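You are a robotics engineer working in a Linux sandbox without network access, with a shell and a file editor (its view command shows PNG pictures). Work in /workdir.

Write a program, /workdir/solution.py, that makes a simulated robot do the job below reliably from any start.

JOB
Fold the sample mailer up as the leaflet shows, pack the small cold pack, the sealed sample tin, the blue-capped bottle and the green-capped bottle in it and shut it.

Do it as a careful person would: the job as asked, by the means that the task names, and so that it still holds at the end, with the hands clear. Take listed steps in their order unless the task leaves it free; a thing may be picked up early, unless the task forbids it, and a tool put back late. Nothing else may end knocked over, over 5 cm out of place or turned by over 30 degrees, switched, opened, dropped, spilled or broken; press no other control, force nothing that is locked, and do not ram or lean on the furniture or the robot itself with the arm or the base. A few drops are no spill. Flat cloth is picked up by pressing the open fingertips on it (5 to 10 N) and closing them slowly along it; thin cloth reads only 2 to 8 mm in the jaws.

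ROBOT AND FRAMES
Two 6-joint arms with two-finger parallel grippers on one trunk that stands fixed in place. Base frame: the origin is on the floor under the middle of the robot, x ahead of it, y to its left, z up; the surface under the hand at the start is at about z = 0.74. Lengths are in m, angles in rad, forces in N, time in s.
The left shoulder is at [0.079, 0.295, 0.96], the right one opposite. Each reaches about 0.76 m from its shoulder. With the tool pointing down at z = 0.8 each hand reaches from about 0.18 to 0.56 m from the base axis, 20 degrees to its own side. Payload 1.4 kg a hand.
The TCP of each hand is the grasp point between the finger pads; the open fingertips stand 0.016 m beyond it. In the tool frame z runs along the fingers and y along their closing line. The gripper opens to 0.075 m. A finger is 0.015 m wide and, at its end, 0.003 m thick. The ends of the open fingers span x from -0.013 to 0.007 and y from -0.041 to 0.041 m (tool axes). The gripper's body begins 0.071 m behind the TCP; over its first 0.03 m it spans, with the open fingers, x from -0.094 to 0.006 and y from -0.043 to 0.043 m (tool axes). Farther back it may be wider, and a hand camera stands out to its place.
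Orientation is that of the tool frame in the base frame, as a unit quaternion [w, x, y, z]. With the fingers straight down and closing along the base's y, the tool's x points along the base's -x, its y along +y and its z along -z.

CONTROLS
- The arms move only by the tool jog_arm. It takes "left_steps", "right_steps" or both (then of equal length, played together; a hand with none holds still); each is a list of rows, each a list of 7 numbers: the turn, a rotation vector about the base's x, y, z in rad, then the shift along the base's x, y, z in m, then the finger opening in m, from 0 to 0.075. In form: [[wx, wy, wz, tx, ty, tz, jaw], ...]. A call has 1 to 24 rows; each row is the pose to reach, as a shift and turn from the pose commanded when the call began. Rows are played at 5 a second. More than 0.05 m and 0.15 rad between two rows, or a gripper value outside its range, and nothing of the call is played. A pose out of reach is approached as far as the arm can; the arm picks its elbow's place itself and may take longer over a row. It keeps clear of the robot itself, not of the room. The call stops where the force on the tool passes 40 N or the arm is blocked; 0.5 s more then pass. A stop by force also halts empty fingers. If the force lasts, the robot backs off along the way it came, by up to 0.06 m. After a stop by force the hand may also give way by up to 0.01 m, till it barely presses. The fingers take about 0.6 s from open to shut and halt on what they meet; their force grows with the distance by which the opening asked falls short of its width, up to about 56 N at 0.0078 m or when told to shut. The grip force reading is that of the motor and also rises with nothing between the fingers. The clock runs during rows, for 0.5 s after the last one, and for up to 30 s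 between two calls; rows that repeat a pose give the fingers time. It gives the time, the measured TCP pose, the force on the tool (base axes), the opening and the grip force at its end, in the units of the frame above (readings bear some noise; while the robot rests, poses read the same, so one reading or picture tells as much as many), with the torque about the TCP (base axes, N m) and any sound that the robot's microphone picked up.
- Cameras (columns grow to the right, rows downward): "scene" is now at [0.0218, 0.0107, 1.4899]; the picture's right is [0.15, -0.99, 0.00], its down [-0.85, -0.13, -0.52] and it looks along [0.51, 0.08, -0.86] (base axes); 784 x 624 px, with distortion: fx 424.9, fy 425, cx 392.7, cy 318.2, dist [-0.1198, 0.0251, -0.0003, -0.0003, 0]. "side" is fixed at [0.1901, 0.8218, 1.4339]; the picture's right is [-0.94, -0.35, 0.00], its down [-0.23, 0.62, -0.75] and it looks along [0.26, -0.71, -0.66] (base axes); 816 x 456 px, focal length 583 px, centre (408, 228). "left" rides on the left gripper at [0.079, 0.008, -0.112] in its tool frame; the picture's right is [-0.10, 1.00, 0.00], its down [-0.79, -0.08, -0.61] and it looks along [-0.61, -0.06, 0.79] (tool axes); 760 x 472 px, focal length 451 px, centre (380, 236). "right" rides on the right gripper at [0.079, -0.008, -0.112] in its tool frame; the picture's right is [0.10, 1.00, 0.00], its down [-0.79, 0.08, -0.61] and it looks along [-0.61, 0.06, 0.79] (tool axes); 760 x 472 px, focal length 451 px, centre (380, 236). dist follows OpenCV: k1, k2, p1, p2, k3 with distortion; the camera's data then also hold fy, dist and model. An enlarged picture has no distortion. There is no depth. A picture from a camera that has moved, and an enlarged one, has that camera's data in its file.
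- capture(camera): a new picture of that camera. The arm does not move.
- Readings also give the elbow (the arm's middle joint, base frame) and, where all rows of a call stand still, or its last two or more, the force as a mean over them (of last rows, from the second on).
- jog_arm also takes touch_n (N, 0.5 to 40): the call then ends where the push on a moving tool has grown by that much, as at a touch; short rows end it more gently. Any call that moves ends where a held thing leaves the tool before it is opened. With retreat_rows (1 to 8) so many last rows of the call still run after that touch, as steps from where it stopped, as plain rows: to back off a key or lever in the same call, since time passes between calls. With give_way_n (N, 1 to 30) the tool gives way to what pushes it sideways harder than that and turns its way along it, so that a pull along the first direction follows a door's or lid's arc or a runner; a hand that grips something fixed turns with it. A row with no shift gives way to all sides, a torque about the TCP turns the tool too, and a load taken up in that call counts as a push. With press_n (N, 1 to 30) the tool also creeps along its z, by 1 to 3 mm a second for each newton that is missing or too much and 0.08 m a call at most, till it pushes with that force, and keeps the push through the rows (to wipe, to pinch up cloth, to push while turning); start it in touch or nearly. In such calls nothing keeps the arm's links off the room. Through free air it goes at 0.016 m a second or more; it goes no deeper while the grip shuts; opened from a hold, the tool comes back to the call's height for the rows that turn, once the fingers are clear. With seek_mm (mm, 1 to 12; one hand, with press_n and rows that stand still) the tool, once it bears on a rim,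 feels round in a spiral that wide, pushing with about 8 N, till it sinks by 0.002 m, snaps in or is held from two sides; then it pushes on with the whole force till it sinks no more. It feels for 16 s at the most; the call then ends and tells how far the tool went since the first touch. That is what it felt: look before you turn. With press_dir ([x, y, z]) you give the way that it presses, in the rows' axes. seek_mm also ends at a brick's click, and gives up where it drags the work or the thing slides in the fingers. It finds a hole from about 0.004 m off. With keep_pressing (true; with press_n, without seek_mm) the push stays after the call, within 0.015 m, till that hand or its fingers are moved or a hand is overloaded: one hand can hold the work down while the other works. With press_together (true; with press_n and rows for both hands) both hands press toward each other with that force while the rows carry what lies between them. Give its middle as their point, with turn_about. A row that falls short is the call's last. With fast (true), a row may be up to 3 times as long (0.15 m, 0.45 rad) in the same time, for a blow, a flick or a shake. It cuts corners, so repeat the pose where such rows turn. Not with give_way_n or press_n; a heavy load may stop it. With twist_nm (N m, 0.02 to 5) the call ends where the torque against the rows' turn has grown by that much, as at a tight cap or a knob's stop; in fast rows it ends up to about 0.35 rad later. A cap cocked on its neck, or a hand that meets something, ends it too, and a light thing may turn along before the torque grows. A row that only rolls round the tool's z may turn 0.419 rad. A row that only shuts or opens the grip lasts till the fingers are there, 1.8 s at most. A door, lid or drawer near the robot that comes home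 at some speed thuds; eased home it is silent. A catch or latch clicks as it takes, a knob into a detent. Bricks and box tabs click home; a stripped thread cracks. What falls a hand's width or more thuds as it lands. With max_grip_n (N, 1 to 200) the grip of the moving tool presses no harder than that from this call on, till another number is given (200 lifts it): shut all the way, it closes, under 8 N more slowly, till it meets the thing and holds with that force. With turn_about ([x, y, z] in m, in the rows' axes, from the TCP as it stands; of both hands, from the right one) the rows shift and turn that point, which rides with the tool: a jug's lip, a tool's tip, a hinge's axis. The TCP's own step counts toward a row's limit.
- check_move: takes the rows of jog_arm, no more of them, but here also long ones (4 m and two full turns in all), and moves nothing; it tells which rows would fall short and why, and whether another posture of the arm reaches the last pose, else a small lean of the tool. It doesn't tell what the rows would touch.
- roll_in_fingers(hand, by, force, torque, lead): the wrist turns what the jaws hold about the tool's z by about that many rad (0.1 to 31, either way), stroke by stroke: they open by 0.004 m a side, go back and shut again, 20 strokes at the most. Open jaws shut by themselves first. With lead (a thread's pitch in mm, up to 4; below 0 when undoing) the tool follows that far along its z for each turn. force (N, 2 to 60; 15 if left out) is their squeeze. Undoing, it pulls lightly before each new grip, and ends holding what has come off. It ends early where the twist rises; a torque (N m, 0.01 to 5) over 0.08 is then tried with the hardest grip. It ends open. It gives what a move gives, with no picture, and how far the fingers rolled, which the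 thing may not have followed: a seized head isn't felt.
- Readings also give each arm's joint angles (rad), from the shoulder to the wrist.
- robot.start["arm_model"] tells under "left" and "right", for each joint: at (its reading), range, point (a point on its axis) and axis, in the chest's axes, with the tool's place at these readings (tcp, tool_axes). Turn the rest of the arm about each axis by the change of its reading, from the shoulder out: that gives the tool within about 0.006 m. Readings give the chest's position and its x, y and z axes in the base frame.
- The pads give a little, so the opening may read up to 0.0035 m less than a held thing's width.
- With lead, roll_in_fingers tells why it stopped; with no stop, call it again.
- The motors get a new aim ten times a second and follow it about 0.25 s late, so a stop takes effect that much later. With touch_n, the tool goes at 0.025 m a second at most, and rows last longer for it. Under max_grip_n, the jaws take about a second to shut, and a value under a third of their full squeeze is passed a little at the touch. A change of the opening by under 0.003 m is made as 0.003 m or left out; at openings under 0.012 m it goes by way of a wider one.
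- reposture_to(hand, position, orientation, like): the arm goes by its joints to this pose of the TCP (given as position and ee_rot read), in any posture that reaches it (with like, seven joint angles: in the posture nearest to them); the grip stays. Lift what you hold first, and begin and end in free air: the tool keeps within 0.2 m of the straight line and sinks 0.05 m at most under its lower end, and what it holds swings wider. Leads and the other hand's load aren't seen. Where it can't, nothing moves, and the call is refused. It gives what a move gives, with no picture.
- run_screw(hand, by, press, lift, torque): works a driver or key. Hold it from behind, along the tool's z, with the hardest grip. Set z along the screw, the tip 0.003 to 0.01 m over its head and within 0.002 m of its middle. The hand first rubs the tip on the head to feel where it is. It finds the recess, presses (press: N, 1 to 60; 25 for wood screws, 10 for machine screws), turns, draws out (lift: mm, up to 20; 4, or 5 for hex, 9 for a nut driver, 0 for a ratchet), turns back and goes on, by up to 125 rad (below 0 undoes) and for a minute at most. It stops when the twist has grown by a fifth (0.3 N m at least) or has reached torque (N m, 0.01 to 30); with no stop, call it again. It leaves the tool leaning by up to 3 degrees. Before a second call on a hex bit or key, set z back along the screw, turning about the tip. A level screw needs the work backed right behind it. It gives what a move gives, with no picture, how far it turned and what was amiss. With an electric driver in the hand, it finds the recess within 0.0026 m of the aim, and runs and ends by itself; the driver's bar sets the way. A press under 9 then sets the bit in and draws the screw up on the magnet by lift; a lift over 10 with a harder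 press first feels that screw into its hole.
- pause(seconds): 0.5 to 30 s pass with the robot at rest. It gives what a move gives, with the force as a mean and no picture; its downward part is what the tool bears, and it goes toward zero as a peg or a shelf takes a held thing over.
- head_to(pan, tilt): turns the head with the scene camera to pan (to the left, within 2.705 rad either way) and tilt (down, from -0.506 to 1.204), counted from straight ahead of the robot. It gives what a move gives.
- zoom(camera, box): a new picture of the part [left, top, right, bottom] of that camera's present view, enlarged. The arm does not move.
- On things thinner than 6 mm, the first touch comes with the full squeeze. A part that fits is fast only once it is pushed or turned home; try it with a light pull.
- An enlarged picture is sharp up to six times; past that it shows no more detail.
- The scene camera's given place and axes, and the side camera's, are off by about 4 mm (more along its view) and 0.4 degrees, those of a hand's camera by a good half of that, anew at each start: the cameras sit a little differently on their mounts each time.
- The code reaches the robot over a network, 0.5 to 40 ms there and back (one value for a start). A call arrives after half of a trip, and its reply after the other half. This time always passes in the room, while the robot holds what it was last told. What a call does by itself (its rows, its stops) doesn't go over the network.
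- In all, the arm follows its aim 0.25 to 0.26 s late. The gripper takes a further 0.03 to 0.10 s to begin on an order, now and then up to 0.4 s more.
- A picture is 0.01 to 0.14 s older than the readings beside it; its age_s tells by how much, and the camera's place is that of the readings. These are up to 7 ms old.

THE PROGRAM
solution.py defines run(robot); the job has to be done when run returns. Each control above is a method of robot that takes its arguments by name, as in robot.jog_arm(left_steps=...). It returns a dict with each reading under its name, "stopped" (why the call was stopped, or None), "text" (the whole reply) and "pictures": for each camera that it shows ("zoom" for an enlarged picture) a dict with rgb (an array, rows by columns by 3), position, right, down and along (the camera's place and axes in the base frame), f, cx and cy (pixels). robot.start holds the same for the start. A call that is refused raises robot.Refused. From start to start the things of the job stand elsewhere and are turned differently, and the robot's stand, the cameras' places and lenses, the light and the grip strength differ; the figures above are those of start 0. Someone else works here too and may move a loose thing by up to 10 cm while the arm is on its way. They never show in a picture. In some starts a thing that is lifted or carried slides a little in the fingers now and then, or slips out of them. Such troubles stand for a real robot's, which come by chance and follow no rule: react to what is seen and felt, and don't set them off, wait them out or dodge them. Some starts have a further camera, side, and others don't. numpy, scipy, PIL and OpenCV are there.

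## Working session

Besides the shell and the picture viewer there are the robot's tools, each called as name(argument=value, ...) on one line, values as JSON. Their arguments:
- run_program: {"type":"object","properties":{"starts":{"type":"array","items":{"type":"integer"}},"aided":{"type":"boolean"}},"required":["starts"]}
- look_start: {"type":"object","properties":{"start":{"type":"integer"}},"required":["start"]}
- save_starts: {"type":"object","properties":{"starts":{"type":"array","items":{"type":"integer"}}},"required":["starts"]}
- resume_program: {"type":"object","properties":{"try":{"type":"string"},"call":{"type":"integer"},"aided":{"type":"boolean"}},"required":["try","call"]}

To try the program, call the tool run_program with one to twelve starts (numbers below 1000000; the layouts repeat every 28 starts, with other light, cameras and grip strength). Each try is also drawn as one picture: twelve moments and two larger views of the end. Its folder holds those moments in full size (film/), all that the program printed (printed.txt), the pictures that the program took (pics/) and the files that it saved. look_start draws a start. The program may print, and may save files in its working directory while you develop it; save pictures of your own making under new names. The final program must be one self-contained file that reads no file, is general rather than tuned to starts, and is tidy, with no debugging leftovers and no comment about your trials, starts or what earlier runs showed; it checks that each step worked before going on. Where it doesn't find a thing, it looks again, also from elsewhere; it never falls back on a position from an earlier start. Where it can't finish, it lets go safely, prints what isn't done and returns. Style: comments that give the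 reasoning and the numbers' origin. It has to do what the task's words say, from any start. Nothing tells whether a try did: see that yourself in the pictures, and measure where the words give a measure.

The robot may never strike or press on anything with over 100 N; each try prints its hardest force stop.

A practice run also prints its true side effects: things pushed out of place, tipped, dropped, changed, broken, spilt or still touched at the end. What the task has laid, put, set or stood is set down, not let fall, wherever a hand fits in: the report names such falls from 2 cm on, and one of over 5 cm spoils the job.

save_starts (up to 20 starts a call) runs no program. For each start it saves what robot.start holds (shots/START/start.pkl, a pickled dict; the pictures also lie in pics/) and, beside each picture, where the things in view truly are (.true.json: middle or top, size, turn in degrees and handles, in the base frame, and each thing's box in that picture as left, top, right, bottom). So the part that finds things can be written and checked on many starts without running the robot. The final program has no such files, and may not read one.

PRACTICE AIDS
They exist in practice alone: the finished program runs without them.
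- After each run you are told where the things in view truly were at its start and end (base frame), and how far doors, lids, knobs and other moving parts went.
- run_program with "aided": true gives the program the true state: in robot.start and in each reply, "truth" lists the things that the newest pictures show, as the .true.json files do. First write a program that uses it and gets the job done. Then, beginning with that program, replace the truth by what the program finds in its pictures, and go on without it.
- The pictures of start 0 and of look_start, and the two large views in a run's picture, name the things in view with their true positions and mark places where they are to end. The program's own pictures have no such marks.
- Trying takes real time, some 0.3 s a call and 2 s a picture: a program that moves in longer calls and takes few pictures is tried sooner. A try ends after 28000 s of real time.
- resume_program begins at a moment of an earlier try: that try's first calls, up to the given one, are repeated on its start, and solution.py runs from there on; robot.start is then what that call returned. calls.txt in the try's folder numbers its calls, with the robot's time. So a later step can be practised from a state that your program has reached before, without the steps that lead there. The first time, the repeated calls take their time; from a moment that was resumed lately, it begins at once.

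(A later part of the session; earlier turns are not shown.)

```bash
cd /workdir; md5sum solution.py dev/old/final_0800.py; ls runs | tail -20; cat dev/mont.py; cat dev/seq.sh
```

```text
35fafdebbf2a0b5b3e94c0ccfcde8533  solution.py
35fafdebbf2a0b5b3e94c0ccfcde8533  dev/old/final_0800.py
082_start301
082_start305
082_start400
083_start24
084_start24
085_start24
086_start24
087_start305
088_start500
088_start501
088_start502
088_start503
088_start504
088_start505
088_start506
088_start507
088_start508
088_start509
088_start510
088_start511
import sys
from PIL import Image, ImageDraw
# usage: mont.py cols width files...
cols=int(sys.argv[1]); w=int(sys.argv[2]); fs=sys.argv[3:]
ims=[Image.open(f).convert('RGB') for f in fs]
ims=[i.resize((w,int(i.size[1]*w/i.size[0])),Image.LANCZOS) for i in ims]
rows=[ims[k:k+cols] for k in range(0,len(ims),cols)]
H=sum(max(i.size[1] for i in r) for r in rows)
W=Image.new('RGB',(cols*w,H)); y=0; k=0
for r in rows:
    for c,i in enumerate(r):
        W.paste(i,(c*w,y)); ImageDraw.Draw(W).text((c*w+3,y+3),fs[k].split('/')[-1][:-4],fill=(255,255,0)); k+=1
    y+=max(i.size[1] for i in r)
W.save('/tmp/m.png')
#!/bin/bash
# seq.sh RUNDIR first last cols width [step]
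cd /workdir
python3 - "$@" <<'PY' > /tmp/l.txt
import glob,sys
d,a,b=sys.argv[1],int(sys.argv[2]),int(sys.argv[3])
st=int(sys.argv[6]) if len(sys.argv)>6 else 1
n=lambda f:int(f.split('/')[-1].split('_')[0])
fs=sorted(glob.glob(f'runs/{d}/pics/*.png'),key=n)
print(' '.join([f for f in fs if a<=n(f)<=b][::st]))
PY
wc -w < /tmp/l.txt; python3 dev/mont.py $4 $5 $(cat /tmp/l.txt)
```

```bash
cd /workdir; ls runs/088_start510 runs/088_start510/film; cat runs/088_start510/printed.txt; ls runs/088_start510/pics | wc -l; tail -5 runs/088_start510/calls.txt
```

```text
runs/088_start510:
calls.txt
film
film.png
pics
printed.txt
solution.py

runs/088_start510/film:
00_0s.png
01_34s.png
02_89s.png
03_124s.png
04_181s.png
05_290s.png
06_412s.png
07_694s.png
08_818s.png
09_958s.png
10_1182s.png
11_1316s.png
Stopped, because the blue-capped bottle is not packed. Not done: pack the blue-capped bottle; pack the green-capped bottle; bend the flap; bend the left wing; bend the right wing; shut the lid.
242
761 1313.8 s jog_arm
762 1313.8 s zoom
763 1314.2 s zoom
764 1315.0 s jog_arm
765 1315.8 s jog_arm
```

View /workdir/runs/088_start510/film.png

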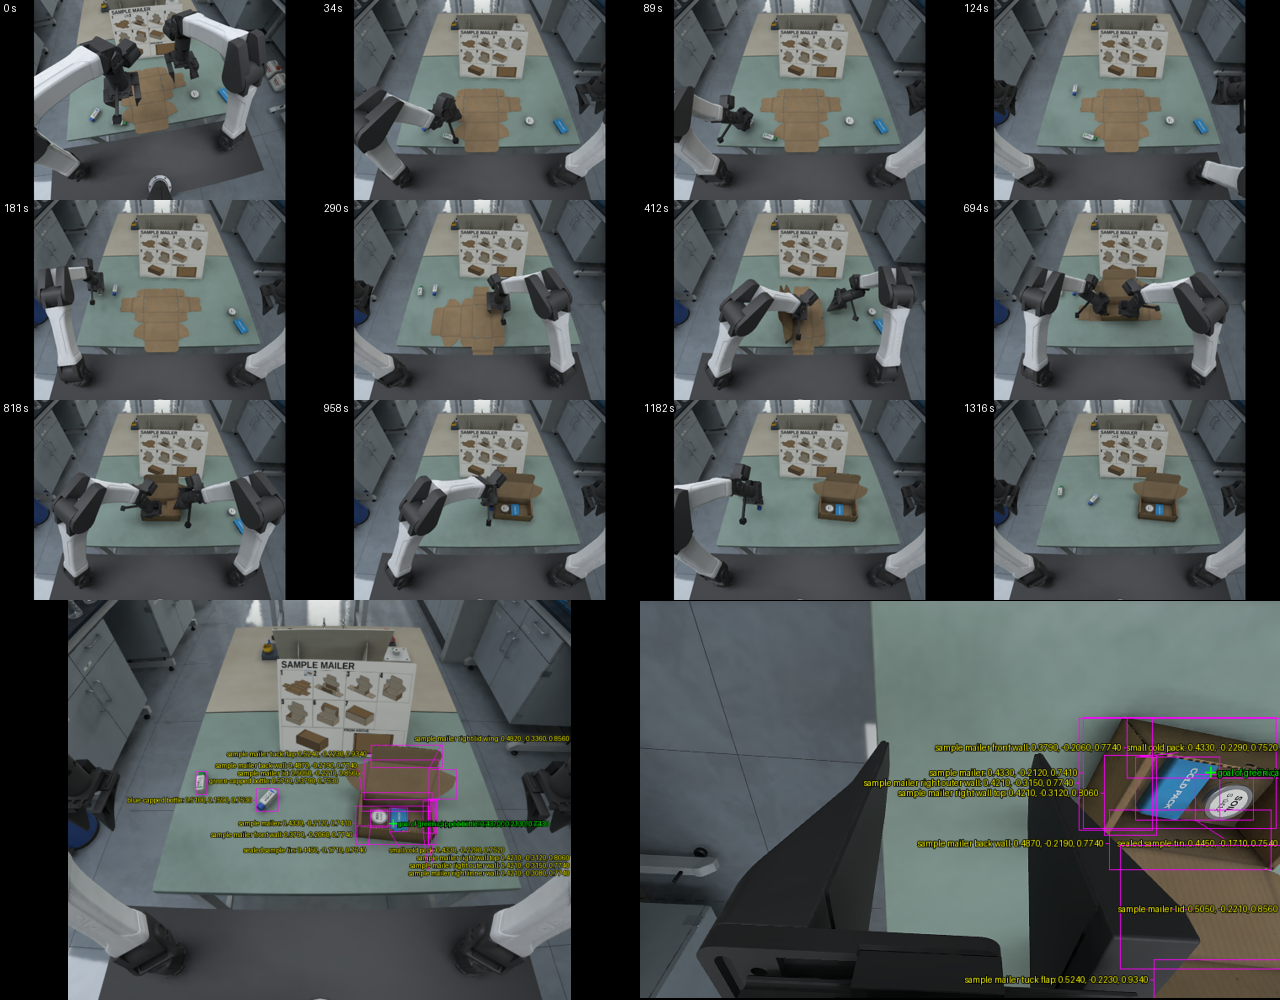

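```bash
cd /workdir; wc -l dev/{core,see,model,blank,job}.py; cat dev/final.sh; cat dev/build.sh; cat dev/e_job.py; cat dev/callat.sh; ls runs/088_start510/pics | tail -90 | tr '\n' ' '
```

```text
   421 dev/core.py
   232 dev/see.py
   175 dev/model.py
    77 dev/blank.py
  1214 dev/job.py
  2119 total
#!/bin/bash
cd /workdir; cat dev/core.py dev/see.py dev/model.py dev/blank.py dev/job.py | grep -v '#dev$' > solution.py; python3 -m py_compile solution.py; awk 'length>120{print FILENAME": "FNR": "length}' solution.py; wc -l solution.py
#!/bin/bash
cd /workdir; cat dev/core.py dev/see.py dev/model.py dev/blank.py dev/job.py dev/dbg.py dev/e_job.py "$@" > solution.py; python3 -m py_compile solution.py

PEEK=True
DRY=os.getcwd()=='/tmp/dry'
def mine(n): return n[14:].replace('lid wing','wing').replace('tuck ','')
class Spy:
    """keeps the newest truth"""
    def __init__(s,r): s.r=r; s.last=r.start; s.n=0
    def __getattr__(s,k):
        v=getattr(s.r,k)
        if k in('start','Refused') or not callable(v): return v
        def f(**a):
            s.last=v(**a); s.n+=1; return s.last
        return f
def _peek(self,p=None,half=130,cam='side',update=False,tag=''):
    if not PEEK: return
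    rig=self.rig; v=getattr(rig,'sidev',None)
    if v is None or cam=='scene': cam,v,half='scene',self.head,half*0.65
    r=zoom_at(rig.robot,cam,v,self.box.at(0,0,30) if p is None else p,half)
    print('   truth',tag,tr(r))
Job.peek=_peek
_look=Job.look
def look(self,*panels,**k):
    box=self.box; panels=list(dict.fromkeys(box.loose+list(panels))); before=(box.origin.copy(),box.yaw,dict(box.angles))
    if DRY and self.edge is not None:
        self.nlook=getattr(self,'nlook',0)+1
        if hasattr(self,'planned'): box.origin,box.yaw=self.planned; box.origin=np.r_[box.origin[:2],TABLE]; del self.planned
        self.share=1
        for p in panels: box.angles[p]+=10*(0<=box.angles[p]<20 and p in('flap','front wall'))
        return None
    pic=_look(self,*panels,**k); r=self.rig.robot.last
    T={mine(t['name']):t['now'] for t in r.get('truth',[]) if 'now' in t}; m=[t for t in r.get('truth',[]) if t['name']=='sample mailer']
    err=f"err {((box.origin[:2]-m[0]['centre'][:2])*1000).round().astype(int)} {(box.yaw-m[0]['yaw']-90+180)%360-180:.1f}" if m else ''
    print(f"LOOK t{self.rig.reply['time']:.0f}",box.origin[:2].round(3),round(box.yaw,1),f'q{self.share:.2f}',err,' '.join(f"{short('sample mailer '+p)}={box.angles[p]:.0f}/{T.get(p,float('nan')):.0f}" for p in panels),'|',' '.join(f"{short('sample mailer '+p)}={v:.0f}" for p,v in sorted(T.items()) if p not in panels and abs(v-box.angles[p])>3))
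    self.nlook=getattr(self,'nlook',0)+1
    pickle.dump(dict(pic=r['pictures']['zoom'],shift=self.head_shift,turn=self.head_turn,backdrop=self.backdrop.astype(np.int8),before=before,after=(box.origin,box.yaw,dict(box.angles)),panels=panels,truth=r.get('truth'),q=[a.q for a in self.rig.arms]),open(f'look_{self.nlook:02d}.pkl','wb'))
    return pic
Job.look=look
def tip(a): return box.local(a.pose()[0]).round(1)
def begin(robot,path=None):
    global rig,L,R,job,box
    robot=Spy(robot)
    if path: job=load_state(robot,path)
    else:
        job=Job(robot)
        job.rig.sidev=View(robot.start['pictures']['side']) if 'side' in robot.start['pictures'] else None
    rig=job.rig; L,R=rig.arms; box=job.box
def stages(first=None,last=None):
    S=dict(zip('survey cal_left cal_right make_room turn_blank keep_room lift_edges back_wall front_wall square_up rb_ear rf_ear lb_ear lf_ear side_walls pack0 pack1 pack2 pack3 flap left_wing right_wing shut'.split(),(f for _,f in job.steps()),strict=True)); names=list(S)
    for n in names[names.index(first) if first else 0:names.index(last)+1 if last else None]:
        print('==',n); S[n](); save_state(job,n)
import builtins, traceback
def print(*a,**k):
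    if DRY: return builtins.print(*a,**k)
    with open('log.txt','a') as f: builtins.print(*a,**k,file=f)
def guard(f):
    def run(robot):
        try: f(robot); msg='DONE'
        except Failed as e: msg=f'FAILED {e}'
        except Exception: msg=traceback.format_exc()[-600:]
        print(msg); builtins.print(msg)
    return run
def sync(robot):
    """the checkpoint is of another try on the same start"""
    job.holder=None
    for a in rig.arms:
        a.read(robot.start); a.aim_here(); a.cmd=(a.p_read,a.R_read); a.unsure=True; a.jaw=a.width; a.load=None; a.bias[:]=0; a.lag[:]=0
        rig.reposture(a)
    job.park()
#!/bin/bash
# callat.sh RUN checkpoint -> last call number at the checkpoint's time
t=$(grep "CHECKPOINT $2 " /workdir/runs/$1/log.txt | awk '{print $4}' | tail -1); awk -v t=$t '$2<=t+0.06{l=$0} END{print l}' /workdir/runs/$1/calls.txt
553_zoom.json 553_zoom.png 554_zoom.json 554_zoom.png 555_zoom.json 555_zoom.png 556_zoom.json 556_zoom.png 557_zoom.json 557_zoom.png 558_zoom.json 558_zoom.png 561_left.json 561_left.png 572_zoom.json 572_zoom.png 599_zoom.json 599_zoom.png 600_zoom.json 600_zoom.png 601_zoom.json 601_zoom.png 602_zoom.json 602_zoom.png 603_zoom.json 603_zoom.png 604_zoom.json 604_zoom.png 605_zoom.json 605_zoom.png 606_zoom.json 606_zoom.png 609_left.json 609_left.png 615_zoom.json 615_zoom.png 641_zoom.json 641_zoom.png 642_zoom.json 642_zoom.png 643_zoom.json 643_zoom.png 646_left.json 646_left.png 653_zoom.json 653_zoom.png 662_zoom.json 662_zoom.png 663_zoom.json 663_zoom.png 664_zoom.json 664_zoom.png 667_left.json 667_left.png 675_zoom.json 675_zoom.png 702_zoom.json 702_zoom.png 703_zoom.json 703_zoom.png 704_zoom.json 704_zoom.png 707_left.json 707_left.png 716_zoom.json 716_zoom.png 743_zoom.json 743_zoom.png 744_zoom.json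 744_zoom.png 745_zoom.json 745_zoom.png 748_left.json 748_left.png 753_zoom.json 753_zoom.png 781_zoom.json 781_zoom.png 782_zoom.json 782_zoom.png 783_zoom.json 783_zoom.png 786_left.json 786_left.png 793_zoom.json 793_zoom.png 821_zoom.json 821_zoom.png 822_zoom.json 822_zoom.png 
```

```bash
cd /workdir; dev/seq.sh 088_start510 500 680 6 300; ls runs/088_start510/pics/*.png | sed 's/.*\///' | sort -n | tail -75 | tr '\n' ' '
```

```text
37
247_zoom.png 269_zoom.png 278_zoom.png 279_zoom.png 284_zoom.png 317_zoom.png 318_zoom.png 340_zoom.png 341_zoom.png 349_zoom.png 382_zoom.png 383_zoom.png 405_zoom.png 411_zoom.png 443_zoom.png 451_zoom.png 486_zoom.png 487_zoom.png 488_zoom.png 492_zoom.png 495_right.png 502_zoom.png 518_zoom.png 519_zoom.png 520_zoom.png 521_zoom.png 522_zoom.png 523_zoom.png 526_right.png 533_zoom.png 553_zoom.png 554_zoom.png 555_zoom.png 556_zoom.png 557_zoom.png 558_zoom.png 561_left.png 572_zoom.png 599_zoom.png 600_zoom.png 601_zoom.png 602_zoom.png 603_zoom.png 604_zoom.png 605_zoom.png 606_zoom.png 609_left.png 615_zoom.png 641_zoom.png 642_zoom.png 643_zoom.png 646_left.png 653_zoom.png 662_zoom.png 663_zoom.png 664_zoom.png 667_left.png 675_zoom.png 702_zoom.png 703_zoom.png 704_zoom.png 707_left.png 716_zoom.png 743_zoom.png 744_zoom.png 745_zoom.png 748_left.png 753_zoom.png 781_zoom.png 782_zoom.png 783_zoom.png 786_left.png 793_zoom.png 821_zoom.png 822_zoom.png 
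```

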